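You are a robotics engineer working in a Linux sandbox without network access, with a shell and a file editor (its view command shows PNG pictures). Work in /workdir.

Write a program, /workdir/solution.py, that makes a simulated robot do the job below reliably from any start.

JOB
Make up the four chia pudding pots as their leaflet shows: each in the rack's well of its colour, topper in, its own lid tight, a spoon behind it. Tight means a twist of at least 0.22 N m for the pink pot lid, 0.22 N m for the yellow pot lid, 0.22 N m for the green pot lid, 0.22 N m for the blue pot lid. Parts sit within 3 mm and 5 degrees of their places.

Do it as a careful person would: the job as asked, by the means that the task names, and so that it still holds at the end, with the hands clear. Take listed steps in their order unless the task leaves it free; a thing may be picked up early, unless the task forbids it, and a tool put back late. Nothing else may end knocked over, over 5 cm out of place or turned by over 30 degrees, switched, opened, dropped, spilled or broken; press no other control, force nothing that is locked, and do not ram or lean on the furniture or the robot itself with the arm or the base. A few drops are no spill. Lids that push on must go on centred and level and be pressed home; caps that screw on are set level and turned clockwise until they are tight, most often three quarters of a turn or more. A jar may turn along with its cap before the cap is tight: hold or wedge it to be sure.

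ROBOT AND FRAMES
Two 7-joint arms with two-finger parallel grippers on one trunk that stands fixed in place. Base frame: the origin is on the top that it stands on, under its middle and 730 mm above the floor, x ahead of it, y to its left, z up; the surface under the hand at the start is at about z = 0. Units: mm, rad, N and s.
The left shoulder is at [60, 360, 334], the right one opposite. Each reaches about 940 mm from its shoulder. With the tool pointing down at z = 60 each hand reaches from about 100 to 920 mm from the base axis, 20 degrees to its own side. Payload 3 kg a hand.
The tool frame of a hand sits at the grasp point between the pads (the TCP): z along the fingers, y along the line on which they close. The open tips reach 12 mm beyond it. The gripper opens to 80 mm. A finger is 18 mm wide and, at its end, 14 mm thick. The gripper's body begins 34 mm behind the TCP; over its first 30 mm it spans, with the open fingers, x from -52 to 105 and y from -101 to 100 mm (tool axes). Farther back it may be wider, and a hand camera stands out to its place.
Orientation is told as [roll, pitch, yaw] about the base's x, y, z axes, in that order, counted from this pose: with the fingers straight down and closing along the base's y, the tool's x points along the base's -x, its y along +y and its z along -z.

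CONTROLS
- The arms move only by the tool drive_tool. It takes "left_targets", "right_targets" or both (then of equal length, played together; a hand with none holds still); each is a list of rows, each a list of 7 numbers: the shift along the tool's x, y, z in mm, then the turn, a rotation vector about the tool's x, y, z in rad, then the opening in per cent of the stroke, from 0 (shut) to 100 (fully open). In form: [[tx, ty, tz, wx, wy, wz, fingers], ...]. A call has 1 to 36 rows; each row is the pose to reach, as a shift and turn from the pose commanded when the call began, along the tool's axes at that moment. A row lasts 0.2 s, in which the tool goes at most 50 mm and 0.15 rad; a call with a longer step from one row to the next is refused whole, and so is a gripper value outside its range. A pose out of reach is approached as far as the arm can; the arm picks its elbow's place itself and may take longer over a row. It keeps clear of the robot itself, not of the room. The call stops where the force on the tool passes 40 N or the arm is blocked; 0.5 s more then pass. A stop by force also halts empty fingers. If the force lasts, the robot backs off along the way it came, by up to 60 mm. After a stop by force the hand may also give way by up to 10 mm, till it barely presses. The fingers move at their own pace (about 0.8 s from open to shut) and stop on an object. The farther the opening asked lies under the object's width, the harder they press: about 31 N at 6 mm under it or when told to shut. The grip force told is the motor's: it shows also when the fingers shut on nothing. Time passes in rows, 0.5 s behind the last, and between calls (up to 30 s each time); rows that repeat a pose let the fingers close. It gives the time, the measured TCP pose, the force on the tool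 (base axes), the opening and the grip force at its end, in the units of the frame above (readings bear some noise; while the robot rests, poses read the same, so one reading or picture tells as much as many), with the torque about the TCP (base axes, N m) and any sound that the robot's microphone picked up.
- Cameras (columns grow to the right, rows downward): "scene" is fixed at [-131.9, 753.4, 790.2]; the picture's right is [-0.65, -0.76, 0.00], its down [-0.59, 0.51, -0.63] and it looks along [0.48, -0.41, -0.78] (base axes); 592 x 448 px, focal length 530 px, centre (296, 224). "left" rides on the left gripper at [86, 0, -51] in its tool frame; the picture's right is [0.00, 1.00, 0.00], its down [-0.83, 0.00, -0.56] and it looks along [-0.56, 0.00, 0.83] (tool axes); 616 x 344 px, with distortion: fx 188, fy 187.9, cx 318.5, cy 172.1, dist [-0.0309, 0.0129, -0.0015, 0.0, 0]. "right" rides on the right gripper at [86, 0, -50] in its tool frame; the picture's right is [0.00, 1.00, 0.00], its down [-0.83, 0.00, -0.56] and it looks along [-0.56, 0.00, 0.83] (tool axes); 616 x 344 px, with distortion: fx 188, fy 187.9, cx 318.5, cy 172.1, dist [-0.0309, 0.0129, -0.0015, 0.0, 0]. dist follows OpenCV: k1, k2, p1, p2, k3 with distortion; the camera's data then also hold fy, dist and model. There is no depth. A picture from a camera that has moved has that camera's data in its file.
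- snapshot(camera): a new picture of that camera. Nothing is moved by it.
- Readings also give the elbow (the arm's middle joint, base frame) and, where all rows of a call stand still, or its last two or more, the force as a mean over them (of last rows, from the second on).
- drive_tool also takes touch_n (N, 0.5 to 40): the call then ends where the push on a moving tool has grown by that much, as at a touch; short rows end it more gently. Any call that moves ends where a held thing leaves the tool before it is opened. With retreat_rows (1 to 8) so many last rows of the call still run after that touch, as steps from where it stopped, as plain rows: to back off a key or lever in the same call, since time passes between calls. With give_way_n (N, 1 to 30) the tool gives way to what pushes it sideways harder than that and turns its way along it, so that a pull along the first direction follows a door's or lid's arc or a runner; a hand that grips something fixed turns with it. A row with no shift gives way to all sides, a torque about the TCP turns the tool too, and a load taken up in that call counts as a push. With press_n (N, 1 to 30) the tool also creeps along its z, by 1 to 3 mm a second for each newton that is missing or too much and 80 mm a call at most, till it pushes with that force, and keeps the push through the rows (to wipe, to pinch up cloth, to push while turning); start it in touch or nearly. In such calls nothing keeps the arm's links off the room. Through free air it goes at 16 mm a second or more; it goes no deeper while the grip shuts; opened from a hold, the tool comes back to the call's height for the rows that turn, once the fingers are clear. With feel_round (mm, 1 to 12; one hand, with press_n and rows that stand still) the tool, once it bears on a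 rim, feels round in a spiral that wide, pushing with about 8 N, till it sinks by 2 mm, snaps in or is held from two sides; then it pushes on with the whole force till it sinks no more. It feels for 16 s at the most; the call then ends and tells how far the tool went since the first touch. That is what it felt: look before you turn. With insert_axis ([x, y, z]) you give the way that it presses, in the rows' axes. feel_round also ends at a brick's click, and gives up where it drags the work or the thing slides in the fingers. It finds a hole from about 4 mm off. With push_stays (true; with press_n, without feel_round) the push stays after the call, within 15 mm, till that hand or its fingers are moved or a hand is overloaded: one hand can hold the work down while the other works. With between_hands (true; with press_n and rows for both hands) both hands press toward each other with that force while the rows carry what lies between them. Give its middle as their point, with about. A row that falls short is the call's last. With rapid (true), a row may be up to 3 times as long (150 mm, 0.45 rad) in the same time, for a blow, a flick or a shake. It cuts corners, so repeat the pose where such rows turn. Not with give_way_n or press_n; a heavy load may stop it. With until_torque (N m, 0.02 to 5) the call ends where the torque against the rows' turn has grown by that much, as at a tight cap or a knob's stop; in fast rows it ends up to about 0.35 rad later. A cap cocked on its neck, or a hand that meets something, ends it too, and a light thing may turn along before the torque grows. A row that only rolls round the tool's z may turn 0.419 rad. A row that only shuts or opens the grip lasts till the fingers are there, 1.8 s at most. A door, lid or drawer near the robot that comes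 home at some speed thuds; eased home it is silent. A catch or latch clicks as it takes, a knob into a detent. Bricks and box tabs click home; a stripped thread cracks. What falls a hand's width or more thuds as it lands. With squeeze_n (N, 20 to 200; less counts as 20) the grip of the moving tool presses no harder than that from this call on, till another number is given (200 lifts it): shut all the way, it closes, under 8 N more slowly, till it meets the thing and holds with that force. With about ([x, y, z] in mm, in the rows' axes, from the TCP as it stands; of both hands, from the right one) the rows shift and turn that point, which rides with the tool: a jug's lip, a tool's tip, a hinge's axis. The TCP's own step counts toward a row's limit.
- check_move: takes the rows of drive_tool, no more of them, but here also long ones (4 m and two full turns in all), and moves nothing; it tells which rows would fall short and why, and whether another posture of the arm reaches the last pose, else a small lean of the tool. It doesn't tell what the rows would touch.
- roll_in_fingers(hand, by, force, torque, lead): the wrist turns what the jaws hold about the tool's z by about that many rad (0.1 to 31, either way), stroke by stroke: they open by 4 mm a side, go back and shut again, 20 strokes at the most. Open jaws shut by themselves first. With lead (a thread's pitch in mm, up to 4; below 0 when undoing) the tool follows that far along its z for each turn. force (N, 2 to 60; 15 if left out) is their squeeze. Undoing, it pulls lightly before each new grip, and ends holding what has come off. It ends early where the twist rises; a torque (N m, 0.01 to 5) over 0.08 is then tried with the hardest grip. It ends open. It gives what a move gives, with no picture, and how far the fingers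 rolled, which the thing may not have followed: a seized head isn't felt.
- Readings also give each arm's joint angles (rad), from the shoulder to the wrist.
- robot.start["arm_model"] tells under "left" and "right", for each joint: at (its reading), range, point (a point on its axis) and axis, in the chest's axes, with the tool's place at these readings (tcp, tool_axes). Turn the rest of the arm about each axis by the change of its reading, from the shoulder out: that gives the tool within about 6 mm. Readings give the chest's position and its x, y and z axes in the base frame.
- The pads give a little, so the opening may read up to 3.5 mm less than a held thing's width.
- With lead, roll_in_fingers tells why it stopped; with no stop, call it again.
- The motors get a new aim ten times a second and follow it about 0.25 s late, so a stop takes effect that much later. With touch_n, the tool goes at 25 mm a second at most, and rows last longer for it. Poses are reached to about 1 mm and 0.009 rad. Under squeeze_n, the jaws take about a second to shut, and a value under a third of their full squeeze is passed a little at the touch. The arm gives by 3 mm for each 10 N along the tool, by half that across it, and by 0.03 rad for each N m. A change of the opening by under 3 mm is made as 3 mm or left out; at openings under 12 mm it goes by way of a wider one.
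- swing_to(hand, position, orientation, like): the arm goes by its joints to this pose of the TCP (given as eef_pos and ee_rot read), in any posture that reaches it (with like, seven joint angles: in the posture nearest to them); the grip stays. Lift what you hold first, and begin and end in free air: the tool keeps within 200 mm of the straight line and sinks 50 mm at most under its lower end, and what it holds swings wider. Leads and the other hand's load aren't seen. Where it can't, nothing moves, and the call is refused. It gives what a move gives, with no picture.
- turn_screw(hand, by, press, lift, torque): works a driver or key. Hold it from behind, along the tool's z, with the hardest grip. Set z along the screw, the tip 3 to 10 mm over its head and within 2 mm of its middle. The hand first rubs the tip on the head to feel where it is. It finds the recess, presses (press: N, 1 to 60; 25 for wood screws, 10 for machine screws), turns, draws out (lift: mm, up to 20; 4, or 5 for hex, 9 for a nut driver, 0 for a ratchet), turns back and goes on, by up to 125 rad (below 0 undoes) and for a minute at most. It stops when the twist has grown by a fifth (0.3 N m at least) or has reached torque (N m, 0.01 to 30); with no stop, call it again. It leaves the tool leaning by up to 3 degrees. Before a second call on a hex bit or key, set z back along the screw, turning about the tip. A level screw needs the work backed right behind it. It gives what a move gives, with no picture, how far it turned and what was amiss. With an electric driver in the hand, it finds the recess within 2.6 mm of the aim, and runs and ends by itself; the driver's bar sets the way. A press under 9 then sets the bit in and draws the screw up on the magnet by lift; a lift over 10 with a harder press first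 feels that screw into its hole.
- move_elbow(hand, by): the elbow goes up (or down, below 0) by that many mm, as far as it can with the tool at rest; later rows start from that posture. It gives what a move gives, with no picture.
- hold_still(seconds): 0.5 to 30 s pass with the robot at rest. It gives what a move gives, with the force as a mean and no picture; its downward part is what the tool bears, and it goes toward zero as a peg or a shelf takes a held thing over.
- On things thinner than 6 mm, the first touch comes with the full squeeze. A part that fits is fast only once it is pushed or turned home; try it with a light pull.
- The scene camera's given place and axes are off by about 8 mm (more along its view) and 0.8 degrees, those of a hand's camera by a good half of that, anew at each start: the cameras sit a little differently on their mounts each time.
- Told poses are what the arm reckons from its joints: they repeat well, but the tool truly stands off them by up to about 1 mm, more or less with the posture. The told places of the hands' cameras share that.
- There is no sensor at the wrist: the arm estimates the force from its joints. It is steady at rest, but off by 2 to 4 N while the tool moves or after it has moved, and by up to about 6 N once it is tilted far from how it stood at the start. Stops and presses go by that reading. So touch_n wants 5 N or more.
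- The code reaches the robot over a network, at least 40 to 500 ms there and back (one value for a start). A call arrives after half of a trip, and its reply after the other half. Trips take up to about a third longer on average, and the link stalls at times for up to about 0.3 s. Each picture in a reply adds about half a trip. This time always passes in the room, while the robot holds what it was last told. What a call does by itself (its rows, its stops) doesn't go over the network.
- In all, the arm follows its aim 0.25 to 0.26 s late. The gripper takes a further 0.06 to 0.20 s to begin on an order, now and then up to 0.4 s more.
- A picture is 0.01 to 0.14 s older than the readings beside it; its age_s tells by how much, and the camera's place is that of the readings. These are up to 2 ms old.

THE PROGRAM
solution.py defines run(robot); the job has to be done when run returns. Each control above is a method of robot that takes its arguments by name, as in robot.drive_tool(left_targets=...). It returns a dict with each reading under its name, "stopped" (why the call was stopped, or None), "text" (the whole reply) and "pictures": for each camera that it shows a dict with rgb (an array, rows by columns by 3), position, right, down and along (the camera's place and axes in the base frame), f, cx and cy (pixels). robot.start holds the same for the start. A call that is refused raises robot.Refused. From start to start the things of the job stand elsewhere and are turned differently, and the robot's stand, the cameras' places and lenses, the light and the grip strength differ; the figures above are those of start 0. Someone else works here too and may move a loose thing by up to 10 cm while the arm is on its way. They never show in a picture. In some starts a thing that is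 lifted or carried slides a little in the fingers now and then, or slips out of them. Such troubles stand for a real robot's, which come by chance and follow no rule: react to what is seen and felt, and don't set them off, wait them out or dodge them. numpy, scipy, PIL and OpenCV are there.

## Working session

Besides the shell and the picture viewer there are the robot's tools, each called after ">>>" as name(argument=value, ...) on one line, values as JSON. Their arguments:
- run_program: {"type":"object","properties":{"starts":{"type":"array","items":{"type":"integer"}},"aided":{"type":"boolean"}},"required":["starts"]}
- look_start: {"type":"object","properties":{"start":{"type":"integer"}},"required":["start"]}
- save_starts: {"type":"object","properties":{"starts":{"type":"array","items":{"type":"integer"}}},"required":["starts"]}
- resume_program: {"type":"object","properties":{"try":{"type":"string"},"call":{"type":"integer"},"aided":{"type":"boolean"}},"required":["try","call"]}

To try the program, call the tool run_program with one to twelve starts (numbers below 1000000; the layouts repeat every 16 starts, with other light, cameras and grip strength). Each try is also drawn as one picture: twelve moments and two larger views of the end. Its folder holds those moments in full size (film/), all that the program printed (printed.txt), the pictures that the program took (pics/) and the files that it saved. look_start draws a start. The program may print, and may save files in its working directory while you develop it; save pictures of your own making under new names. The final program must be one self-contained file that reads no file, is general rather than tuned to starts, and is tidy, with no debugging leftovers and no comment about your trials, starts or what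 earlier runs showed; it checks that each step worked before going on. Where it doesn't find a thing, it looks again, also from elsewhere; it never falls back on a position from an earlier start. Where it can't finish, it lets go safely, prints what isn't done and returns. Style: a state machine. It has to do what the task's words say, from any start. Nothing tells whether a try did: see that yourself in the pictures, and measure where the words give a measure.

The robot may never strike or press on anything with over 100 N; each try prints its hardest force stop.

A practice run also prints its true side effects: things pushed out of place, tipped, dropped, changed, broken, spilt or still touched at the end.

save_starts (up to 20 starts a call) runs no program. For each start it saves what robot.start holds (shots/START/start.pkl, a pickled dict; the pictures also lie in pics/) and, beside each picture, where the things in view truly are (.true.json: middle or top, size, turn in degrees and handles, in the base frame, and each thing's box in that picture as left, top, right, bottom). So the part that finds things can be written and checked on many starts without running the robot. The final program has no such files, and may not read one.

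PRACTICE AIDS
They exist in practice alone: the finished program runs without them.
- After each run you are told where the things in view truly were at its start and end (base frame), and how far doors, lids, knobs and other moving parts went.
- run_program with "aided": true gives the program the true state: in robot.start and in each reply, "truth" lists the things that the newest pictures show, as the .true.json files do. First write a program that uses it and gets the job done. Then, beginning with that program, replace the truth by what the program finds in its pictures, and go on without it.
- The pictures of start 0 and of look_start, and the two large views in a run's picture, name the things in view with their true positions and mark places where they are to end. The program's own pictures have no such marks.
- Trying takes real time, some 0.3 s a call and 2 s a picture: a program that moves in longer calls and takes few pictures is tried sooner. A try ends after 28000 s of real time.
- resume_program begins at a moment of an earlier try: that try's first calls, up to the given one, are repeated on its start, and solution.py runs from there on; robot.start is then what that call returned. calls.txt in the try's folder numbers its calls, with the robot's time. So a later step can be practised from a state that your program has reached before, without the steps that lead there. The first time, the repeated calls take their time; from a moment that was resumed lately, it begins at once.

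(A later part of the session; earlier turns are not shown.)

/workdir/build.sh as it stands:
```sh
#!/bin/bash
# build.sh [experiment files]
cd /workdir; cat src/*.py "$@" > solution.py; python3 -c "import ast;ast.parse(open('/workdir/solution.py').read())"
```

>>> run_program(starts=[1141,1142,1143,1144,1145,1146,1147,1148,1149,1150,1151,1152])

```text
start 1141: the program ran to its end; ended at 1451 s after 709 calls; force stops 0; side effects: none; picture: runs/088_start1141/film.png
truly, at the start (base frame, mm): white pot rack middle [323.0, 50.0, 20.0], turned -90.0 degrees; pink pudding pot middle [360.0, -259.0, 39.0], turned -105.0 degrees; strawberry topper middle [154.0, -242.0, 13.0], turned -107.0 degrees; bamboo spoon middle [467.0, 124.0, 20.0], turned 83.0 degrees; yellow pudding pot middle [494.0, 216.0, 39.0], turned -113.0 degrees; granola topper middle [186.0, 226.0, 13.0], turned -123.0 degrees; bamboo spoon middle [461.0, 79.0, 20.0], turned 83.0 degrees; green pudding pot middle [347.0, 357.0, 39.0], turned -94.0 degrees; strawberry topper middle [325.0, 285.0, 13.0], turned -90.0 degrees; bamboo spoon middle [456.0, 33.0, 20.0], turned 83.0 degrees; blue pudding pot middle [424.0, -115.0, 39.0], turned -67.0 degrees; granola topper middle [330.0, -174.0, 13.0], turned -86.0 degrees; bamboo spoon middle [450.0, -13.0, 20.0], turned 83.0 degrees; pink pot lid middle [233.0, 368.0, 14.0], turned -80.0 degrees; yellow pot lid middle [219.0, -96.0, 14.0], turned -97.0 degrees; green pot lid middle [552.0, -267.0, 14.0], turned -115.0 degrees
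truly, at the end (base frame, mm): white pot rack middle [326.0, 50.0, 20.0], turned -90.0 degrees; pink pudding pot middle [311.0, 179.0, 45.0], turned 97.0 degrees; strawberry topper middle [310.0, 8.0, 84.0], turned 148.0 degrees; bamboo spoon middle [366.0, -79.0, 66.0], turned 90.0 degrees; yellow pudding pot middle [311.0, 94.0, 45.0], turned -136.0 degrees; granola topper middle [311.0, -80.0, 84.0], turned 115.0 degrees; bamboo spoon middle [366.0, 7.0, 66.0], turned 90.0 degrees; green pudding pot middle [310.0, 8.0, 45.0], turned -9.0 degrees; strawberry topper middle [311.0, 179.0, 84.0], turned -179.0 degrees; bamboo spoon middle [366.0, 93.0, 66.0], turned 90.0 degrees; blue pudding pot middle [311.0, -79.0, 45.0], turned -158.0 degrees; granola topper middle [310.0, 94.0, 84.0], turned 172.0 degrees; bamboo spoon middle [366.0, 180.0, 66.0], turned 90.0 degrees; pink pot lid middle [311.0, 179.0, 86.0], turned 33.0 degrees; yellow pot lid middle [311.0, 94.0, 86.0], turned 113.0 degrees; green pot lid middle [310.0, 8.0, 86.0], turned 142.0 degrees
All four pots are made up.

start 1142: the program ran to its end; ended at 1593 s after 806 calls; force stops 3, the hardest at 47 N; side effects: none; picture: runs/088_start1142/film.png
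truly, at the start (base frame, mm): white pot rack middle [314.0, 152.0, 20.0], turned -91.0 degrees; pink pudding pot middle [346.0, -153.0, 39.0], turned -79.0 degrees; strawberry topper middle [169.0, -140.0, 13.0], turned 91.0 degrees; bamboo spoon middle [473.0, 204.0, 20.0], turned 88.0 degrees; yellow pudding pot middle [491.0, 304.0, 39.0], turned -74.0 degrees; granola topper middle [181.0, 267.0, 13.0], turned -94.0 degrees; bamboo spoon middle [471.0, 158.0, 20.0], turned 88.0 degrees; green pudding pot middle [393.0, 454.0, 39.0], turned -62.0 degrees; strawberry topper middle [313.0, 403.0, 13.0], turned -90.0 degrees; bamboo spoon middle [469.0, 112.0, 20.0], turned 88.0 degrees; blue pudding pot middle [501.0, -45.0, 39.0], turned -92.0 degrees; granola topper middle [330.0, -73.0, 13.0], turned -92.0 degrees; bamboo spoon middle [467.0, 66.0, 20.0], turned 88.0 degrees; pink pot lid middle [212.0, 469.0, 14.0], turned -92.0 degrees; yellow pot lid middle [164.0, -46.0, 14.0], turned -73.0 degrees; green pot lid middle [477.0, -152.0, 14.0], turned -85.0 degrees
truly, at the end (base frame, mm): white pot rack middle [315.0, 152.0, 20.0], turned -92.0 degrees; pink pudding pot middle [305.0, 281.0, 45.0], turned 79.0 degrees; strawberry topper middle [300.0, 109.0, 84.0], turned -24.0 degrees; bamboo spoon middle [360.0, 279.0, 66.0], turned 87.0 degrees; yellow pudding pot middle [302.0, 195.0, 45.0], turned -66.0 degrees; granola topper middle [297.0, 23.0, 84.0], turned 147.0 degrees; bamboo spoon middle [357.0, 193.0, 66.0], turned 88.0 degrees; green pudding pot middle [300.0, 109.0, 45.0], turned 142.0 degrees; strawberry topper middle [305.0, 281.0, 84.0], turned 108.0 degrees; bamboo spoon middle [352.0, 22.0, 66.0], turned 88.0 degrees; blue pudding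 pot middle [297.0, 22.0, 45.0], turned 111.0 degrees; granola topper middle [302.0, 195.0, 84.0], turned -117.0 degrees; bamboo spoon middle [355.0, 108.0, 66.0], turned 88.0 degrees; pink pot lid middle [305.0, 281.0, 86.0], turned -32.0 degrees; yellow pot lid middle [302.0, 195.0, 86.0], turned 33.0 degrees; green pot lid middle [300.0, 109.0, 86.0], turned 102.0 degrees
green pot in its well: the fingers closed to 0 mm instead of on the green pot
All four pots are made up.

start 1143: the program ran to its end; ended at 2916 s after 1318 calls; force stops 0; side effects: none; picture: runs/088_start1143/film.png
truly, at the start (base frame, mm): white pot rack middle [273.0, 100.0, 20.0], turned -90.0 degrees; pink pudding pot middle [271.0, -204.0, 39.0], turned -111.0 degrees; strawberry topper middle [89.0, -203.0, 13.0], turned -65.0 degrees; bamboo spoon middle [421.0, 191.0, 20.0], turned 87.0 degrees; yellow pudding pot middle [407.0, 286.0, 39.0], turned -120.0 degrees; granola topper middle [72.0, 212.0, 13.0], turned -61.0 degrees; bamboo spoon middle [419.0, 145.0, 20.0], turned 87.0 degrees; green pudding pot middle [306.0, 407.0, 39.0], turned -61.0 degrees; strawberry topper middle [165.0, 243.0, 13.0], turned -76.0 degrees; bamboo spoon middle [416.0, 99.0, 20.0], turned 87.0 degrees; blue pudding pot middle [436.0, -60.0, 39.0], turned -120.0 degrees; granola topper middle [313.0, -120.0, 13.0], turned -86.0 degrees; bamboo spoon middle [414.0, 53.0, 20.0], turned 87.0 degrees; pink pot lid middle [180.0, 381.0, 14.0], turned -90.0 degrees; yellow pot lid middle [106.0, -8.0, 14.0], turned -90.0 degrees; green pot lid middle [473.0, -194.0, 14.0], turned -71.0 degrees
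truly, at the end (base frame, mm): white pot rack middle [279.0, 99.0, 20.0], turned -90.0 degrees; pink pudding pot middle [265.0, 228.0, 45.0], turned 50.0 degrees; strawberry topper middle [301.0, 95.0, 67.0], turned -56.0 degrees; bamboo spoon middle [320.0, 227.0, 66.0], turned 90.0 degrees; yellow pudding pot middle [265.0, 142.0, 45.0], turned 96.0 degrees; granola topper middle [265.0, -30.0, 84.0], turned -176.0 degrees; bamboo spoon middle [419.0, 145.0, 20.0], turned 87.0 degrees; green pudding pot middle [277.0, 71.0, 48.0], turned -102.0 degrees; strawberry topper middle [265.0, 228.0, 84.0], turned -176.0 degrees; bamboo spoon middle [416.0, 99.0, 20.0], turned 87.0 degrees; blue pudding pot middle [265.0, -31.0, 45.0], turned 76.0 degrees; granola topper middle [266.0, 142.0, 84.0], turned 180.0 degrees; bamboo spoon middle [320.0, -30.0, 66.0], turned 90.0 degrees; pink pot lid middle [265.0, 228.0, 86.0], turned 13.0 degrees; yellow pot lid middle [265.0, 142.0, 86.0], turned -21.0 degrees; green pot lid middle [306.0, 99.0, 72.0], turned -56.0 degrees
green lid on: the part has not been found
green lid on: the part has not been found
green lid on: the part has not been found
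green lid on: the part has not been found
spoon behind the yellow pot: no hand can take the spoon
spoon behind the yellow pot: no hand can take the spoon
spoon behind the yellow pot: no hand can take the spoon
spoon behind the yellow pot: no hand can take the spoon
spoon behind the yellow pot: no hand can take the spoon
Looking round: the strawberry topper is not where it was
Looking round: the strawberry topper is not where it was
Looking round: the fingers closed to 0 mm instead of on the strawberry topper
topper in the green pot: the part has not been found
Not done: spoon behind the yellow pot; spoon facing the yellow pot; topper in the green pot; green lid on; green lid tight; spoon behind the green pot; spoon facing the green pot

start 1144: the program ran to its end; ended at 2190 s after 1031 calls; force stops 0; side effects: none; picture: runs/088_start1144/film.png
truly, at the start (base frame, mm): white pot rack middle [323.0, 250.0, 20.0], turned -90.0 degrees; pink pudding pot middle [333.0, -55.0, 39.0], turned -93.0 degrees; strawberry topper middle [139.0, -22.0, 13.0], turned -114.0 degrees; bamboo spoon middle [464.0, 313.0, 20.0], turned 89.0 degrees; yellow pudding pot middle [499.0, 389.0, 39.0], turned -93.0 degrees; granola topper middle [210.0, 349.0, 13.0], turned -27.0 degrees; bamboo spoon middle [464.0, 267.0, 20.0], turned 89.0 degrees; green pudding pot middle [428.0, 444.0, 39.0], turned -93.0 degrees; strawberry topper middle [343.0, 480.0, 13.0], turned -103.0 degrees; bamboo spoon middle [463.0, 221.0, 20.0], turned 89.0 degrees; blue pudding pot middle [453.0, 59.0, 39.0], turned -117.0 degrees; granola topper middle [365.0, 27.0, 13.0], turned -86.0 degrees; bamboo spoon middle [462.0, 175.0, 20.0], turned 89.0 degrees; yellow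 pot lid middle [195.0, 131.0, 14.0], turned -103.0 degrees; green pot lid middle [548.0, -56.0, 14.0], turned -83.0 degrees; blue pot lid middle [520.0, 567.0, 14.0], turned -63.0 degrees
truly, at the end (base frame, mm): white pot rack middle [321.0, 250.0, 20.0], turned -90.0 degrees; pink pudding pot middle [307.0, 379.0, 45.0], turned 35.0 degrees; strawberry topper middle [306.0, 207.0, 84.0], turned 79.0 degrees; bamboo spoon middle [362.0, 379.0, 66.0], turned 90.0 degrees; yellow pudding pot middle [580.0, 505.0, 27.0], turned -62.0 degrees; granola topper middle [305.0, 121.0, 84.0], turned -20.0 degrees; bamboo spoon middle [361.0, 206.0, 66.0], turned 90.0 degrees; green pudding pot middle [306.0, 207.0, 45.0], turned 113.0 degrees; strawberry topper middle [308.0, 379.0, 84.0], turned 27.0 degrees; bamboo spoon middle [463.0, 221.0, 20.0], turned 89.0 degrees; blue pudding pot middle [305.0, 121.0, 45.0], turned 130.0 degrees; granola topper middle [365.0, 27.0, 13.0], turned -86.0 degrees; bamboo spoon middle [360.0, 120.0, 66.0], turned 90.0 degrees; pink pot lid middle [307.0, 379.0, 86.0], turned 67.0 degrees; yellow pot lid middle [195.0, 131.0, 14.0], turned -103.0 degrees; green pot lid middle [306.0, 207.0, 86.0], turned 15.0 degrees
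yellow pot in its well: the left arm was stopped on its way (stopped in row 4 (left hand): the held thing left the tool; the commanded pose is now the measured one)
Looking round: the left arm was stopped on its way (stopped in row 4 (left hand): the held thing left the tool; the commanded pose is now the measured one)
Looking round: the fingers met something beside the yellow pot
Looking round: the fingers met something beside the yellow pot
yellow pot in its well: the part has not been found
yellow pot in its well: the part has not been found
yellow pot in its well: the part has not been found
yellow pot in its well: the part has not been found
Not done: yellow pot in its well; topper in the yellow pot; yellow lid on; yellow lid tight; spoon behind the yellow pot; spoon facing the yellow pot

start 1145: the program ran to its end; ended at 1664 s after 765 calls; force stops 0; side effects: none; picture: runs/088_start1145/film.png
truly, at the start (base frame, mm): white pot rack middle [323.0, 350.0, 20.0], turned -90.0 degrees; pink pudding pot middle [393.0, 56.0, 39.0], turned -93.0 degrees; bamboo spoon middle [467.0, 410.0, 20.0], turned 90.0 degrees; yellow pudding pot middle [473.0, 572.0, 39.0], turned -122.0 degrees; granola topper middle [161.0, 510.0, 13.0], turned -113.0 degrees; bamboo spoon middle [467.0, 364.0, 20.0], turned 90.0 degrees; green pudding pot middle [327.0, 662.0, 39.0], turned -92.0 degrees; strawberry topper middle [321.0, 572.0, 13.0], turned -73.0 degrees; bamboo spoon middle [467.0, 318.0, 20.0], turned 90.0 degrees; blue pudding pot middle [492.0, 148.0, 39.0], turned -75.0 degrees; granola topper middle [332.0, 136.0, 13.0], turned -86.0 degrees; bamboo spoon middle [467.0, 272.0, 20.0], turned 90.0 degrees; pink pot lid middle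 [177.0, 628.0, 14.0], turned 97.0 degrees; yellow pot lid middle [184.0, 216.0, 14.0], turned -72.0 degrees; green pot lid middle [555.0, 43.0, 14.0], turned -69.0 degrees; blue pot lid middle [482.0, 669.0, 14.0], turned -71.0 degrees
truly, at the end (base frame, mm): white pot rack middle [329.0, 356.0, 20.0], turned -90.0 degrees; pink pudding pot middle [314.0, 486.0, 45.0], turned -99.0 degrees; strawberry topper middle [314.0, 314.0, 84.0], turned 71.0 degrees; bamboo spoon middle [370.0, 485.0, 66.0], turned 90.0 degrees; yellow pudding pot middle [314.0, 399.0, 45.0], turned 64.0 degrees; granola topper middle [315.0, 227.0, 84.0], turned 28.0 degrees; bamboo spoon middle [370.0, 399.0, 66.0], turned 90.0 degrees; green pudding pot middle [314.0, 313.0, 45.0], turned 16.0 degrees; strawberry topper middle [314.0, 486.0, 84.0], turned 154.0 degrees; bamboo spoon middle [370.0, 227.0, 66.0], turned 90.0 degrees; blue pudding pot middle [315.0, 227.0, 45.0], turned 107.0 degrees; granola topper middle [314.0, 399.0, 84.0], turned -89.0 degrees; bamboo spoon middle [370.0, 313.0, 66.0], turned 91.0 degrees; pink pot lid middle [314.0, 486.0, 86.0], turned -133.0 degrees; yellow pot lid middle [314.0, 399.0, 86.0], turned 137.0 degrees; green pot lid middle [314.0, 313.0, 86.0], turned 131.0 degrees
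All four pots are made up.

start 1146: the program ran to its end; ended at 1499 s after 819 calls; force stops 0; side effects: none; picture: runs/088_start1146/film.png
truly, at the start (base frame, mm): white pot rack middle [323.0, 350.0, 20.0], turned -90.0 degrees; pink pudding pot middle [345.0, 40.0, 39.0], turned -95.0 degrees; bamboo spoon middle [468.0, 425.0, 20.0], turned 86.0 degrees; yellow pudding pot middle [500.0, 568.0, 39.0], turned -99.0 degrees; granola topper middle [174.0, 485.0, 13.0], turned -77.0 degrees; bamboo spoon middle [465.0, 379.0, 20.0], turned 86.0 degrees; green pudding pot middle [365.0, 651.0, 39.0], turned -70.0 degrees; strawberry topper middle [232.0, 578.0, 13.0], turned -88.0 degrees; bamboo spoon middle [463.0, 334.0, 20.0], turned 86.0 degrees; blue pudding pot middle [462.0, 134.0, 39.0], turned -60.0 degrees; granola topper middle [361.0, 118.0, 13.0], turned -88.0 degrees; bamboo spoon middle [460.0, 288.0, 20.0], turned 86.0 degrees; pink pot lid middle [117.0, 635.0, 14.0], turned -112.0 degrees; green pot lid middle [554.0, 29.0, 14.0], turned -93.0 degrees; blue pot lid middle [468.0, 659.0, 14.0], turned 104.0 degrees; silver pole middle [413.0, -60.0, 80.0], turned -90.0 degrees
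truly, at the end (base frame, mm): white pot rack middle [326.0, 352.0, 20.0], turned -90.0 degrees; pink pudding pot middle [311.0, 482.0, 45.0], turned -75.0 degrees; strawberry topper middle [311.0, 309.0, 84.0], turned 41.0 degrees; bamboo spoon middle [366.0, 223.0, 66.0], turned 90.0 degrees; yellow pudding pot middle [311.0, 396.0, 45.0], turned 6.0 degrees; granola topper middle [310.0, 223.0, 84.0], turned 37.0 degrees; bamboo spoon middle [366.0, 395.0, 66.0], turned 90.0 degrees; green pudding pot middle [311.0, 309.0, 45.0], turned 83.0 degrees; strawberry topper middle [311.0, 481.0, 84.0], turned 141.0 degrees; bamboo spoon middle [366.0, 309.0, 66.0], turned 90.0 degrees; blue pudding pot middle [311.0, 223.0, 45.0], turned 165.0 degrees; granola topper middle [311.0, 395.0, 84.0], turned -124.0 degrees; bamboo spoon middle [367.0, 481.0, 66.0], turned 90.0 degrees; pink pot lid middle [311.0, 482.0, 86.0], turned 11.0 degrees; yellow pot lid middle [311.0, 396.0, 86.0], turned 69.0 degrees; green pot lid middle [311.0, 309.0, 86.0], turned 152.0 degrees
blue lid on: the hand cannot bring the blue lid to its place
All four pots are made up.

start 1147: the program ran to its end; ended at 1628 s after 724 calls; force stops 0; side effects: none; picture: runs/088_start1147/film.png
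truly, at the start (base frame, mm): white pot rack middle [323.0, 50.0, 20.0], turned -90.0 degrees; pink pudding pot middle [399.0, -268.0, 39.0], turned -103.0 degrees; strawberry topper middle [299.0, -242.0, 13.0], turned -85.0 degrees; bamboo spoon middle [452.0, 132.0, 20.0], turned 91.0 degrees; yellow pudding pot middle [482.0, 209.0, 39.0], turned -77.0 degrees; granola topper middle [214.0, 128.0, 13.0], turned -107.0 degrees; bamboo spoon middle [453.0, 86.0, 20.0], turned 91.0 degrees; green pudding pot middle [306.0, 354.0, 39.0], turned 125.0 degrees; strawberry topper middle [369.0, 268.0, 13.0], turned -77.0 degrees; bamboo spoon middle [454.0, 40.0, 20.0], turned 91.0 degrees; blue pudding pot middle [441.0, -111.0, 39.0], turned -83.0 degrees; granola topper middle [336.0, -167.0, 13.0], turned -87.0 degrees; bamboo spoon middle [454.0, -6.0, 20.0], turned 91.0 degrees; pink pot lid middle [180.0, 259.0, 14.0], turned 25.0 degrees; yellow pot lid middle [185.0, -93.0, 14.0], turned -70.0 degrees; green pot lid middle [482.0, -193.0, 14.0], turned -88.0 degrees
truly, at the end (base frame, mm): white pot rack middle [322.0, 50.0, 20.0], turned -90.0 degrees; pink pudding pot middle [308.0, 179.0, 45.0], turned 109.0 degrees; strawberry topper middle [308.0, 8.0, 84.0], turned 69.0 degrees; bamboo spoon middle [363.0, 93.0, 66.0], turned 90.0 degrees; yellow pudding pot middle [307.0, 94.0, 45.0], turned 111.0 degrees; granola topper middle [308.0, -80.0, 84.0], turned 99.0 degrees; bamboo spoon middle [363.0, 179.0, 66.0], turned 90.0 degrees; green pudding pot middle [307.0, 8.0, 45.0], turned -30.0 degrees; strawberry topper middle [308.0, 179.0, 84.0], turned -135.0 degrees; bamboo spoon middle [363.0, 8.0, 66.0], turned 90.0 degrees; blue pudding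 pot middle [308.0, -79.0, 45.0], turned 143.0 degrees; granola topper middle [307.0, 94.0, 84.0], turned -160.0 degrees; bamboo spoon middle [363.0, -80.0, 66.0], turned 90.0 degrees; pink pot lid middle [308.0, 179.0, 86.0], turned -151.0 degrees; yellow pot lid middle [307.0, 94.0, 86.0], turned 60.0 degrees; green pot lid middle [307.0, 8.0, 86.0], turned 120.0 degrees
yellow pot in its well: the fingers closed to 0 mm instead of on the yellow pot
All four pots are made up.

start 1148: the program ran to its end; ended at 1610 s after 813 calls; force stops 0; side effects: none; picture: runs/088_start1148/film.png
truly, at the start (base frame, mm): white pot rack middle [336.0, 51.0, 20.0], turned -90.0 degrees; pink pudding pot middle [381.0, -257.0, 39.0], turned -86.0 degrees; strawberry topper middle [133.0, -224.0, 13.0], turned -61.0 degrees; bamboo spoon middle [471.0, 119.0, 20.0], turned 90.0 degrees; yellow pudding pot middle [483.0, 253.0, 39.0], turned -95.0 degrees; granola topper middle [184.0, 194.0, 13.0], turned -105.0 degrees; bamboo spoon middle [471.0, 73.0, 20.0], turned 90.0 degrees; green pudding pot middle [347.0, 352.0, 39.0], turned -102.0 degrees; strawberry topper middle [329.0, 271.0, 13.0], turned -79.0 degrees; bamboo spoon middle [471.0, 27.0, 20.0], turned 90.0 degrees; blue pudding pot middle [462.0, -135.0, 39.0], turned -97.0 degrees; granola topper middle [319.0, -165.0, 13.0], turned -95.0 degrees; bamboo spoon middle [471.0, -19.0, 20.0], turned 90.0 degrees; pink pot lid middle [193.0, 352.0, 14.0], turned -54.0 degrees; yellow pot lid middle [206.0, -96.0, 14.0], turned 174.0 degrees; green pot lid middle [504.0, -256.0, 14.0], turned -96.0 degrees
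truly, at the end (base frame, mm): white pot rack middle [341.0, 53.0, 20.0], turned -90.0 degrees; pink pudding pot middle [327.0, 182.0, 45.0], turned 110.0 degrees; strawberry topper middle [326.0, 11.0, 84.0], turned 175.0 degrees; bamboo spoon middle [382.0, 96.0, 66.0], turned 90.0 degrees; yellow pudding pot middle [326.0, 97.0, 45.0], turned 121.0 degrees; granola topper middle [327.0, -76.0, 84.0], turned -141.0 degrees; bamboo spoon middle [382.0, 181.0, 66.0], turned 90.0 degrees; green pudding pot middle [325.0, 11.0, 45.0], turned 107.0 degrees; strawberry topper middle [327.0, 182.0, 84.0], turned -153.0 degrees; bamboo spoon middle [381.0, 10.0, 66.0], turned 90.0 degrees; blue pudding pot middle [326.0, -76.0, 45.0], turned 112.0 degrees; granola topper middle [326.0, 97.0, 84.0], turned 145.0 degrees; bamboo spoon middle [381.0, -76.0, 66.0], turned 90.0 degrees; pink pot lid middle [327.0, 182.0, 86.0], turned 145.0 degrees; yellow pot lid middle [326.0, 97.0, 86.0], turned -52.0 degrees; green pot lid middle [325.0, 11.0, 86.0], turned 104.0 degrees
pink pot in its well: the right arm was stopped on its way (stopped in row 4 (right hand): the held thing left the tool; the commanded pose is now the measured one)
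All four pots are made up.

start 1149: the program ran to its end; ended at 1285 s after 680 calls; force stops 0; side effects: none; picture: runs/088_start1149/film.png
truly, at the start (base frame, mm): white pot rack middle [334.0, 347.0, 20.0], turned -90.0 degrees; pink pudding pot middle [330.0, 36.0, 39.0], turned -97.0 degrees; strawberry topper middle [119.0, 66.0, 13.0], turned -91.0 degrees; bamboo spoon middle [471.0, 419.0, 20.0], turned 90.0 degrees; yellow pudding pot middle [457.0, 559.0, 39.0], turned -106.0 degrees; bamboo spoon middle [471.0, 373.0, 20.0], turned 90.0 degrees; green pudding pot middle [366.0, 673.0, 39.0], turned -68.0 degrees; strawberry topper middle [363.0, 576.0, 13.0], turned 120.0 degrees; bamboo spoon middle [471.0, 327.0, 20.0], turned 90.0 degrees; blue pudding pot middle [488.0, 185.0, 39.0], turned -116.0 degrees; granola topper middle [397.0, 117.0, 13.0], turned -175.0 degrees; bamboo spoon middle [471.0, 281.0, 20.0], turned 90.0 degrees; pink pot lid middle [218.0, 541.0, 14.0], turned -28.0 degrees; yellow pot lid middle [185.0, 162.0, 14.0], turned -79.0 degrees; green pot lid middle [498.0, 11.0, 14.0], turned 98.0 degrees; blue pot lid middle [544.0, 618.0, 14.0], turned -95.0 degrees
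truly, at the end (base frame, mm): white pot rack middle [335.0, 348.0, 20.0], turned -91.0 degrees; pink pudding pot middle [323.0, 478.0, 45.0], turned -116.0 degrees; strawberry topper middle [321.0, 306.0, 84.0], turned 167.0 degrees; bamboo spoon middle [376.0, 390.0, 66.0], turned 90.0 degrees; yellow pudding pot middle [321.0, 392.0, 45.0], turned 56.0 degrees; granola topper middle [319.0, 219.0, 84.0], turned 53.0 degrees; bamboo spoon middle [378.0, 477.0, 66.0], turned 89.0 degrees; green pudding pot middle [320.0, 306.0, 45.0], turned -90.0 degrees; strawberry topper middle [322.0, 477.0, 84.0], turned -13.0 degrees; bamboo spoon middle [375.0, 305.0, 66.0], turned 90.0 degrees; blue pudding pot middle [319.0, 219.0, 45.0], turned -62.0 degrees; granola topper middle [321.0, 392.0, 84.0], turned 77.0 degrees; bamboo spoon middle [374.0, 218.0, 66.0], turned 89.0 degrees; pink pot lid middle [323.0, 478.0, 86.0], turned 83.0 degrees; yellow pot lid middle [321.0, 392.0, 86.0], turned 136.0 degrees; green pot lid middle [320.0, 306.0, 86.0], turned -122.0 degrees
All four pots are made up.

start 1150: the program ran to its end; ended at 1411 s after 680 calls; force stops 0; side effects: none; picture: runs/088_start1150/film.png
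truly, at the start (base frame, mm): white pot rack middle [323.0, 350.0, 20.0], turned -90.0 degrees; pink pudding pot middle [331.0, 32.0, 39.0], turned -91.0 degrees; strawberry topper middle [149.0, 45.0, 13.0], turned -81.0 degrees; bamboo spoon middle [456.0, 421.0, 20.0], turned 91.0 degrees; yellow pudding pot middle [465.0, 571.0, 39.0], turned -64.0 degrees; granola topper middle [180.0, 489.0, 13.0], turned -67.0 degrees; bamboo spoon middle [457.0, 375.0, 20.0], turned 91.0 degrees; green pudding pot middle [368.0, 661.0, 39.0], turned -68.0 degrees; strawberry topper middle [209.0, 572.0, 13.0], turned -88.0 degrees; bamboo spoon middle [458.0, 329.0, 20.0], turned 91.0 degrees; blue pudding pot middle [457.0, 195.0, 39.0], turned -102.0 degrees; granola topper middle [330.0, 110.0, 13.0], turned -73.0 degrees; bamboo spoon middle [459.0, 283.0, 20.0], turned 91.0 degrees; pink pot lid middle [141.0, 664.0, 14.0], turned -64.0 degrees; yellow pot lid middle [137.0, 176.0, 14.0], turned -104.0 degrees; green pot lid middle [524.0, 76.0, 14.0], turned -30.0 degrees
truly, at the end (base frame, mm): white pot rack middle [329.0, 351.0, 20.0], turned -90.0 degrees; pink pudding pot middle [313.0, 480.0, 45.0], turned 114.0 degrees; strawberry topper middle [313.0, 480.0, 84.0], turned -136.0 degrees; bamboo spoon middle [369.0, 394.0, 66.0], turned 91.0 degrees; yellow pudding pot middle [314.0, 394.0, 45.0], turned 125.0 degrees; granola topper middle [315.0, 221.0, 84.0], turned 49.0 degrees; bamboo spoon middle [368.0, 480.0, 66.0], turned 91.0 degrees; green pudding pot middle [314.0, 308.0, 45.0], turned 74.0 degrees; strawberry topper middle [314.0, 308.0, 84.0], turned 63.0 degrees; bamboo spoon middle [369.0, 308.0, 66.0], turned 90.0 degrees; blue pudding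 pot middle [315.0, 222.0, 45.0], turned 115.0 degrees; granola topper middle [314.0, 394.0, 84.0], turned -125.0 degrees; bamboo spoon middle [370.0, 221.0, 66.0], turned 90.0 degrees; pink pot lid middle [313.0, 480.0, 86.0], turned 32.0 degrees; yellow pot lid middle [314.0, 394.0, 86.0], turned 158.0 degrees; green pot lid middle [314.0, 308.0, 86.0], turned 165.0 degrees
All four pots are made up.

start 1151: the program ran to its end; ended at 1543 s after 736 calls; force stops 0; side effects: none; picture: runs/088_start1151/film.png
truly, at the start (base frame, mm): white pot rack middle [300.0, 50.0, 20.0], turned -89.0 degrees; pink pudding pot middle [325.0, -255.0, 39.0], turned -90.0 degrees; strawberry topper middle [177.0, -263.0, 13.0], turned 40.0 degrees; bamboo spoon middle [463.0, 152.0, 20.0], turned 77.0 degrees; yellow pudding pot middle [415.0, 266.0, 39.0], turned -102.0 degrees; bamboo spoon middle [453.0, 107.0, 20.0], turned 77.0 degrees; green pudding pot middle [324.0, 363.0, 39.0], turned -69.0 degrees; strawberry topper middle [327.0, 276.0, 13.0], turned -109.0 degrees; bamboo spoon middle [442.0, 62.0, 20.0], turned 77.0 degrees; blue pudding pot middle [443.0, -121.0, 39.0], turned -94.0 degrees; granola topper middle [343.0, -172.0, 13.0], turned 108.0 degrees; bamboo spoon middle [432.0, 17.0, 20.0], turned 77.0 degrees; pink pot lid middle [220.0, 345.0, 14.0], turned -96.0 degrees; yellow pot lid middle [185.0, -146.0, 14.0], turned -118.0 degrees; green pot lid middle [505.0, -279.0, 14.0], turned -67.0 degrees; blue pot lid middle [550.0, 367.0, 14.0], turned -108.0 degrees
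truly, at the end (base frame, mm): white pot rack middle [301.0, 49.0, 20.0], turned -89.0 degrees; pink pudding pot middle [285.0, 178.0, 45.0], turned 104.0 degrees; strawberry topper middle [287.0, 7.0, 84.0], turned -127.0 degrees; bamboo spoon middle [343.0, -79.0, 66.0], turned 91.0 degrees; yellow pudding pot middle [286.0, 93.0, 45.0], turned 164.0 degrees; granola topper middle [288.0, -80.0, 84.0], turned -146.0 degrees; bamboo spoon middle [342.0, 7.0, 66.0], turned 90.0 degrees; green pudding pot middle [287.0, 7.0, 45.0], turned 84.0 degrees; strawberry topper middle [285.0, 178.0, 84.0], turned 155.0 degrees; bamboo spoon middle [341.0, 92.0, 66.0], turned 91.0 degrees; blue pudding pot middle [288.0, -80.0, 45.0], turned 146.0 degrees; granola topper middle [286.0, 93.0, 84.0], turned 53.0 degrees; bamboo spoon middle [340.0, 179.0, 66.0], turned 91.0 degrees; pink pot lid middle [285.0, 178.0, 86.0], turned 1.0 degrees; yellow pot lid middle [286.0, 93.0, 86.0], turned 41.0 degrees; green pot lid middle [287.0, 7.0, 86.0], turned 130.0 degrees
blue lid on: the fingers closed to 0 mm instead of on the blue lid
All four pots are made up.

start 1152: the program ran to its end; ended at 1257 s after 695 calls; force stops 0; side effects: none; picture: runs/088_start1152/film.png
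truly, at the start (base frame, mm): white pot rack middle [323.0, 250.0, 20.0], turned -90.0 degrees; pink pudding pot middle [370.0, -64.0, 39.0], turned -104.0 degrees; strawberry topper middle [281.0, -59.0, 13.0], turned 85.0 degrees; bamboo spoon middle [470.0, 319.0, 20.0], turned 90.0 degrees; yellow pudding pot middle [441.0, 415.0, 39.0], turned -78.0 degrees; granola topper middle [213.0, 480.0, 13.0], turned -117.0 degrees; bamboo spoon middle [470.0, 273.0, 20.0], turned 90.0 degrees; green pudding pot middle [310.0, 547.0, 39.0], turned 106.0 degrees; strawberry topper middle [345.0, 470.0, 13.0], turned -93.0 degrees; bamboo spoon middle [471.0, 227.0, 20.0], turned 90.0 degrees; blue pudding pot middle [429.0, 97.0, 39.0], turned -107.0 degrees; granola topper middle [323.0, 11.0, 13.0], turned -89.0 degrees; bamboo spoon middle [471.0, 181.0, 20.0], turned 90.0 degrees; pink pot lid middle [100.0, 505.0, 14.0], turned -139.0 degrees; yellow pot lid middle [153.0, 148.0, 14.0], turned -113.0 degrees; green pot lid middle [506.0, -87.0, 14.0], turned 72.0 degrees
truly, at the end (base frame, mm): white pot rack middle [326.0, 247.0, 20.0], turned -90.0 degrees; pink pudding pot middle [312.0, 377.0, 45.0], turned 51.0 degrees; strawberry topper middle [311.0, 205.0, 84.0], turned -134.0 degrees; bamboo spoon middle [366.0, 117.0, 66.0], turned 90.0 degrees; yellow pudding pot middle [312.0, 290.0, 45.0], turned 136.0 degrees; granola topper middle [311.0, 118.0, 84.0], turned 51.0 degrees; bamboo spoon middle [367.0, 289.0, 66.0], turned 90.0 degrees; green pudding pot middle [311.0, 205.0, 45.0], turned -73.0 degrees; strawberry topper middle [312.0, 377.0, 84.0], turned 113.0 degrees; bamboo spoon middle [367.0, 376.0, 66.0], turned 90.0 degrees; blue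 pudding pot middle [311.0, 118.0, 45.0], turned 152.0 degrees; granola topper middle [312.0, 291.0, 84.0], turned -166.0 degrees; bamboo spoon middle [366.0, 204.0, 66.0], turned 90.0 degrees; pink pot lid middle [312.0, 377.0, 86.0], turned -15.0 degrees; yellow pot lid middle [312.0, 290.0, 86.0], turned 53.0 degrees; green pot lid middle [311.0, 205.0, 86.0], turned -164.0 degrees
All four pots are made up.
```

```bash
cd /workdir; ls runs/088_start1143 runs/088_start1143/pics | head -20; ls runs/088_start1143/pics | wc -l; head -20 runs/088_start1143/calls.txt; cat exp/trace.py | head -120; cat res.sh; cat exp/n2.py exp/n3.py
```

```text
runs/088_start1143:
calls.txt
film
film.png
pics
printed.txt
solution.py

runs/088_start1143/pics:
000_left.json
000_left.png
000_right.json
000_right.png
000_scene.json
000_scene.png
007_right.json
007_right.png
012_right.json
012_right.png
021_left.json
458
1 0.4 s check_move
2 4.1 s drive_tool
3 5.2 s move_elbow
4 5.6 s check_move
5 8.7 s drive_tool
6 8.9 s snapshot
7 9.3 s check_move
8 12.2 s drive_tool
9 13.2 s move_elbow
10 13.4 s snapshot
11 13.8 s check_move
12 22.5 s drive_tool
13 23.8 s drive_tool
14 25.2 s move_elbow
15 25.5 s check_move
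16 28.8 s drive_tool
17 29.0 s snapshot
18 29.4 s check_move
19 32.3 s drive_tool
20 32.5 s snapshot

# ---- development only ----
import pickle, time, traceback
np.set_printoptions(precision=1, suppress=True)
SAVED=[]; LOG=open('log.txt','w'); NCALL=[0]; JOB=[None]
def log(*a): print(*a,file=LOG,flush=True)
class Spy:
    def __init__(s,r): s.r=r; s.start=r.start; s.Refused=r.Refused
    def __getattr__(s,n):
        def f(**k):
            NCALL[0]+=1
            out=getattr(s.r,n)(**k)
            if n=='snapshot':
                a=JOB[0].arms[k['camera']]
                SAVED.append(dict(tag=str(JOB[0].step.text if JOB[0].step else 'survey'),side=a.side,pic=out['pictures'][a.side],place=a.place,axes=a.axes,width=a.width,truth=out.get('truth'),error=a.camera.error.copy(),cast=a.camera.cast.copy(),call=NCALL[0]))
                log('#%d pic %d'%(NCALL[0],len(SAVED)-1))
            elif n=='check_move':
                if 'short' in out['text']: log('#%d check'%NCALL[0],out['text'][:250])
            elif n in('move_elbow','swing_to'):
                log('#%d %s t%.0f'%(NCALL[0],n,out['clock']),out[k['hand']+'_joint angles'],out[k['hand']+'_elbow'],out['stopped'])
            else:
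                side='left' if 'left_targets' in k or k.get('hand')=='left' else 'right'; rows=k.get(side+'_targets',[])
                g=lambda x:np.array(out[side+'_'+x],float); ax=Rotation.from_euler('xyz',g('ee_rot')).as_matrix()@FINGERS_DOWN
                o=''.join(' %s=%s'%(x,k[x]) for x in k if 'targets' not in x and x!='insert_axis')
                log('#%d %s%d t%.0f'%(NCALL[0],side[0],len(rows),out['clock']),g('eef_pos'),np.degrees(yaw_and_lean(ax)),'F',g('ft_force'),'Mz %.2f w%.1f'%(g('moment')[2],g('grip_width'))+o,*([g('joint angles')] if abs(ax[2,2])<.4 else []),*(['STOP',out['stopped'][:200]] if out['stopped'] else []),*(['SOUND',out[x]] for x in out if 'sound' in x or 'heard' in x))
                if 'feel_round' in k: log('    ',[ (x,out[x]) for x in out if 'feel' in x or 'felt' in x])
            return out
        return f
_pr=print
def print(*a,**k):
    _pr(*a,**k)
    if 'file' not in k: log('!!',*a)
_fit=fit_shape; FITS=[]
def fit_shape(outline,pictures,place,axes,*a,**k):
    f=_fit(outline,pictures,place,axes,*a,**k)
    n=getattr(getattr(outline,'__self__',None),'name','near')
    if len(a) and a[0] is ASTRAY_SPREAD: return f
    if len(pictures)<=2 or f.support>.35: log('   fit',n,f.place,'d',f.place-place,'tilt %.1f sup %.2f n %d'%(math.degrees(f.tilt),f.support,f.count))
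    if len(pictures)==1: FITS.append((len(SAVED)-1,n,f.place,f.axes,f.support))
    return f
def _wrap(cls,name,show=None):
    old=getattr(cls,name)
    def new(self,*a,**k):
        if not show: log('==',name,self.step.text if self.step else '')
        r=old(self,*a,**k)
        if show: log('  ',name,show(self,r))
        return r
    setattr(cls,name,new)
for n in ('look_round','stand_up','hand_over','make_room','lay_down','fetch','insert','tighten','turn','check','release','set_down','inspect','finish'): _wrap(Job,n)
_wrap(Job,'approach',lambda s,r:'%s %s %s cost %.0f yaw %.0f lean %.0f hold %s+%.0f tilt %.0f'%((g:=s.grip).arm.side,g.part.name,g.part.place,g.cost,math.degrees(g.yaw),math.degrees(g.lean),g.hold,g.raised,math.degrees(g.tilt)) if r else 'NONE')
_wrap(Job,'find_astray',lambda s,r:'%s %s'%(r,[(p.name,p.middle,round(math.degrees(tilt_of(p.axes))),round(math.degrees(yaw_of(p.axes,2)))) for p in s.room.kit if p.astray]))
_wrap(Job,'measure_load',lambda s,r:'%s lean %.1f'%(s.load.place,math.degrees(s.load.lean)))
_wrap(Job,'hover_for',lambda s,w:'%s lean %.0f %.0f -> %.0f'%(w.arm.side,*np.degrees([w.lean,w.first,w.last])))
_wrap(Job,'look_at',lambda s,f:'None' if f is None else '%s tilt %.1f sup %.2f'%(f.place,math.degrees(f.tilt),f.support))
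_wrap(Job,'short_of',lambda s,r:'%.1f'%r)
_wrap(Job,'look_past_load',lambda s,r:'%s'%s.room.rack.place)
_wrap(Job,'aim',lambda s,r:'%s'%r[0])
import io,zlib,base64,enum
STATES={}
class Pk(pickle.Pickler):
    def persistent_id(s,o):
        if isinstance(o,Spy): return 'ROBOT'
        if isinstance(o,State): return 'State.'+o.name
        if isinstance(o,type) and globals().get(o.__name__) is o and o.__module__==Job.__module__: return o.__name__
        if o is JOB[0].refused: return 'REFUSED'
    def reducer_override(s,o):
        if type(o).__module__==Job.__module__ and not isinstance(o,(type,State)): return object.__new__,(type(o),),o.__dict__
        return NotImplemented
def freeze(job):
    for a in job.arms.values(): a.readings={k:v for k,v in a.readings.items() if k not in('pictures','truth','text')}
    c=job.room.clutter; job.room.clutter=np.clip(c,-100,100).round().astype(np.int8)
    b=io.BytesIO(); Pk(b).dump(job); job.room.clutter=c; STATES[NCALL[0]]=base64.b85encode(zlib.compress(b.getvalue())).decode()
_choose=Job.choose
def _ch(self):
    freeze(self); log('STATE',NCALL[0]); return _choose(self)
Job.choose=_ch
def regrid(c):
    if c.shape!=VOXEL_COUNTS: c=np.concatenate([c[:,:1].repeat(10,1),c],1)
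    return c.astype(float)
def thaw(blob,spy):
    class Un(pickle.Unpickler):
        def persistent_load(s,i): return spy if i=='ROBOT' else spy.Refused if i=='REFUSED' else eval(i)
    job=Un(io.BytesIO(zlib.decompress(base64.b85decode(blob)))).load(); job.room.clutter=regrid(job.room.clutter)
    job.__dict__.setdefault('mishap',job.room.rack.place)
    for p in job.room.kit+job.room.parts+job.room.comb.spoons:
        p.__dict__.setdefault('astray',False); p.__dict__.setdefault('patches',type(p)(p.name,p.kind).patches if not isinstance(p,Spoon) else [])
    lr=Job.look_round
    def once(self,first=[1]): return State.CHOOSE if first and first.pop() else lr(self)
    Job.look_round=once
    return job
def run(robot):
    if 'BLOB' in globals(): NCALL[0]=BLOBCALL; JOB[0]=job=thaw(BLOB,Spy(robot))
    else: JOB[0]=job=Job(Spy(robot))
    try: (globals().get('experiment') or Job.run)(job)
    except Exception: log(traceback.format_exc()); print(traceback.format_exc()[-600:])
    finally:
        pickle.dump(STATES,open('states.pkl','wb')); pickle.dump(SAVED,open('saved.pkl','wb')); pickle.dump(FITS,open('fits.pkl','wb'))
        pickle.dump(dict(rack=(job.room.rack.place,job.room.rack.axes),clutter=job.room.clutter.astype(np.float16),cams={s:(a.camera.error,a.camera.cast) for s,a in job.arms.items()}),open('world.pkl','wb'))
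#!/bin/bash
# res.sh rundir call [experiment files]
cd /workdir; python3 -c "
import pickle; S=pickle.load(open('$1/states.pkl','rb')); open('exp/blob.py','w').write('BLOBCALL=$2\nBLOB=%r\n'%S[$2])"; shift; shift; ./build.sh exp/trace.py exp/blob.py "$@"
_ch2=Job.choose; NCH=[0]
def _stop(self):
    NCH[0]+=1
    if NCH[0]>2: return State.END
    return _ch2(self)
Job.choose=_stop
_ch2=Job.choose; NCH=[0]
def _stop(self):
    NCH[0]+=1
    if NCH[0]>3: return State.END
    return _ch2(self)
Job.choose=_stop
Crew.misread=None
```

View /workdir/runs/088_start1143/film.png

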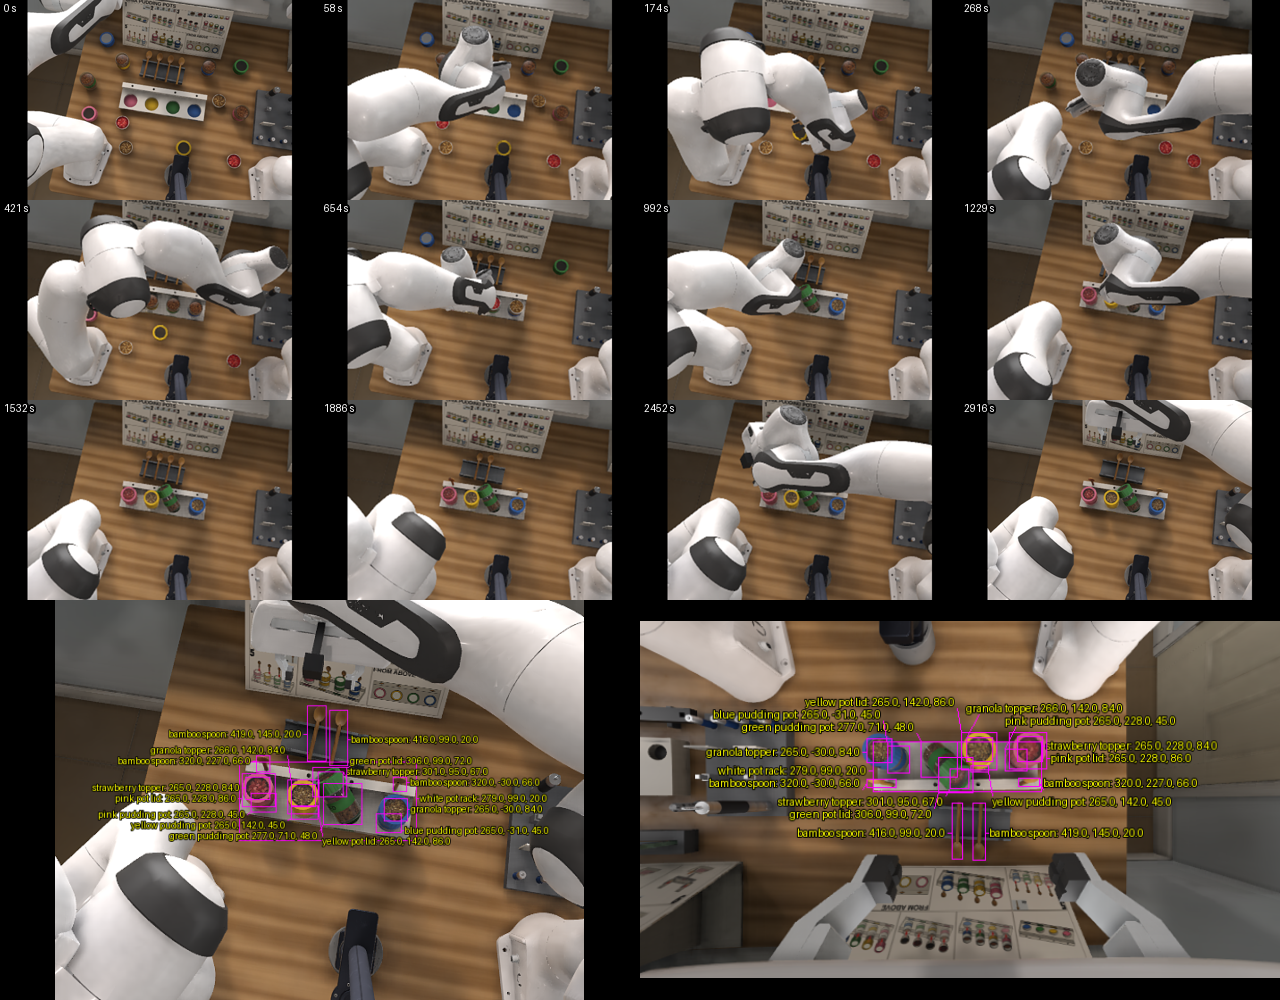

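```bash
cd /workdir && awk '$2>700 && $2<1000' runs/088_start1143/calls.txt | awk '{printf "%s %s %s | ", $1,$2,substr($4,1,5)} NR%10==0{print ""}'; echo; ls runs/088_start1143/pics | grep png | tr '\n' ' ' | cut -c1-3000; cat runs/088_start1143/pics/007_right.json
```

```text
372 702.3 drive | 373 703.3 move_ | 374 703.5 snaps | 375 704.8 drive | 376 706.8 drive | 377 724.5 drive | 378 725.6 drive | 379 726.9 drive | 380 728.1 drive | 381 729.4 drive | 
382 729.6 snaps | 383 730.4 check | 384 734.5 drive | 385 734.7 snaps | 386 735.5 check | 387 740.8 drive | 388 742.7 move_ | 389 742.9 snaps | 390 744.7 check | 391 750.0 drive | 
392 751.8 move_ | 393 752.7 check | 394 758.0 drive | 395 759.0 move_ | 396 759.2 snaps | 397 759.7 check | 398 762.6 drive | 399 763.9 move_ | 400 764.1 snaps | 401 764.9 check | 
402 772.8 drive | 403 775.3 drive | 404 776.8 move_ | 405 777.5 check | 406 780.8 drive | 407 781.0 snaps | 408 781.6 check | 409 784.5 drive | 410 784.7 snaps | 411 795.8 check | 
412 797.9 drive | 413 798.1 snaps | 414 798.6 check | 415 801.8 drive | 416 802.0 snaps | 417 804.5 check | 418 807.8 drive | 419 809.0 check | 420 817.7 drive | 421 818.8 drive | 
422 820.1 move_ | 423 820.3 snaps | 424 820.7 check | 425 824.0 drive | 426 824.2 snaps | 427 827.6 check | 428 832.5 drive | 429 833.6 move_ | 430 834.6 check | 431 840.7 drive | 
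432 841.8 check | 433 842.0 snaps | 434 843.2 drive | 435 847.1 drive | 436 849.4 drive | 437 851.6 drive | 438 853.1 drive | 439 854.0 check | 440 859.3 drive | 441 860.3 move_ | 
442 860.5 snaps | 443 862.0 drive | 444 864.2 drive | 445 865.5 drive | 446 866.7 drive | 447 868.0 drive | 448 868.2 snaps | 449 869.4 check | 450 874.7 drive | 451 875.7 move_ | 
452 875.9 snaps | 453 877.1 drive | 454 878.2 drive | 455 880.5 drive | 456 882.0 drive | 457 883.4 drive | 458 890.5 drive | 459 891.5 drive | 460 892.9 drive | 461 900.3 drive | 
462 902.4 drive | 463 903.7 drive | 464 910.8 drive | 465 911.9 drive | 466 913.4 drive | 467 920.9 drive | 468 922.7 drive | 469 924.0 drive | 470 925.3 drive | 471 926.6 drive | 
472 927.9 drive | 473 930.0 drive | 474 931.1 drive | 475 932.4 drive | 476 935.1 drive | 477 937.2 drive | 478 938.5 drive | 479 939.8 drive | 480 941.1 drive | 481 942.5 drive | 
482 944.6 drive | 483 945.8 drive | 484 947.1 drive | 485 949.8 drive | 486 951.6 drive | 487 952.9 drive | 488 954.2 drive | 489 955.5 drive | 490 956.9 drive | 491 958.3 drive | 
492 959.6 drive | 493 960.7 drive | 494 962.0 drive | 495 962.2 snaps | 496 963.4 check | 497 967.3 drive | 498 967.7 check | 499 968.0 snaps | 500 969.2 drive | 501 973.1 drive | 
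502 975.5 drive | 503 977.7 drive | 504 979.2 drive | 505 979.6 check | 506 982.1 drive | 507 982.4 snaps | 508 983.1 check | 509 985.0 drive | 510 985.2 snaps | 511 987.0 check | 
512 988.9 drive | 513 989.1 snaps | 514 990.4 drive | 515 991.5 drive | 516 993.8 drive | 517 995.1 drive | 518 996.2 drive | 519 997.5 drive | 520 997.7 snaps | 521 998.8 check | 

000_left.png 000_right.png 000_scene.png 007_right.png 012_right.png 021_left.png 024_left.png 030_left.png 035_left.png 040_left.png 050_right.png 055_right.png 060_right.png 072_left.png 087_left.png 092_left.png 1000_left.png 1003_left.png 1010_right.png 1013_right.png 1017_right.png 1021_right.png 1026_right.png 1030_right.png 1038_left.png 1042_left.png 1045_left.png 1048_left.png 1054_right.png 1058_right.png 105_left.png 1062_right.png 1066_right.png 1071_right.png 1075_right.png 1082_left.png 1086_left.png 1090_left.png 1093_left.png 1099_right.png 1103_right.png 1107_right.png 1111_right.png 1117_right.png 111_left.png 1121_right.png 1128_left.png 1131_left.png 1134_left.png 1138_left.png 1145_right.png 1149_right.png 1154_right.png 1159_right.png 1164_right.png 1169_right.png 1174_right.png 1178_right.png 1182_right.png 1187_right.png 1191_right.png 1194_right.png 1200_left.png 1204_left.png 1207_left.png 120_left.png 1210_left.png 1216_right.png 1220_right.png 1224_right.png 1229_right.png 1234_right.png 1239_right.png 1242_right.png 1249_left.png 1253_left.png 1256_left.png 1259_left.png 1265_right.png 1269_right.png 126_left.png 1273_right.png 1278_right.png 1283_right.png 1290_right.png 1294_right.png 1301_left.png 1305_left.png 1308_left.png 1311_left.png 1318_right.png 1322_right.png 1327_right.png 132_left.png 1331_right.png 1335_right.png 1344_right.png 1347_right.png 1353_left.png 1357_left.png 1361_left.png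 1364_left.png 1370_right.png 1373_right.png 1378_right.png 1383_right.png 1388_right.png 148_right.png 158_left.png 168_left.png 174_left.png 179_left.png 189_left.png 194_left.png 199_left.png 209_left.png 214_left.png 220_left.png 229_left.png 235_left.png 240_left.png 250_left.png 255_left.png 264_right.png 273_right.png 279_right.png 287_left.png 297_left.png 302_left.png 306_left.png 322_left.png 327_left.png 337_left.png 345_left.png 349_left.png 402_left.png 407_left.png 417_left.png 426_left.png 429_left.png 433_left.png 440_right.png 445_right.png 452_left.png 455_left.png 458_left.png 461_left.png 469_right.png 472_right.png 479_left.png 489_left.png 495_left.png 499_left.png 544_left.png 548_left.png 556_left.png 559_left.png 562_left.png 570_left.png 573_left.png 637_left.png 643_left.png 647_left.png 654_right.png 658_right.png 664_left.png 667_left.png 670_left.png 673_left.png 679_right.png 682_right.png 686_right.png 691_right.png 696_right.png 699_right.png 706_left.png 709_left.png 712_left.png 715_left.png 721_right.png 726_right.png 730_right.png 734_right.png 740_right.png 744_right.png 751_left.png 754_left.png 758_left.png 761_left.png 768_right.png 771_right.png 775_right.png 779_right.png 784_right.png 788_right.png 795_left.png 799_left.png 802_left.png 805_left.png 811_right.png 815_right.png 819_right.png 823_right.png 832_left.png 842_left.png 847_left.png 855_right.png 867_right.png 879_right.png 882_right.png 890_left.png 894_left.png 897_left.png 900_left.png 907_right.png 910_right.png 914_r
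{"position": [347.8, -129.4, 430.2], "right": [0.0016, 1.0, 0.002], "down": [1.0, -0.0016, 0.0036], "along": [0.0036, 0.002, -1.0], "f": 188.0, "cx": 318.5, "cy": 172.1, "fy": 187.9, "dist": [-0.0309, 0.0129, -0.0015, 0.0, 0], "model": "radial", "age_s": 0.055}
```

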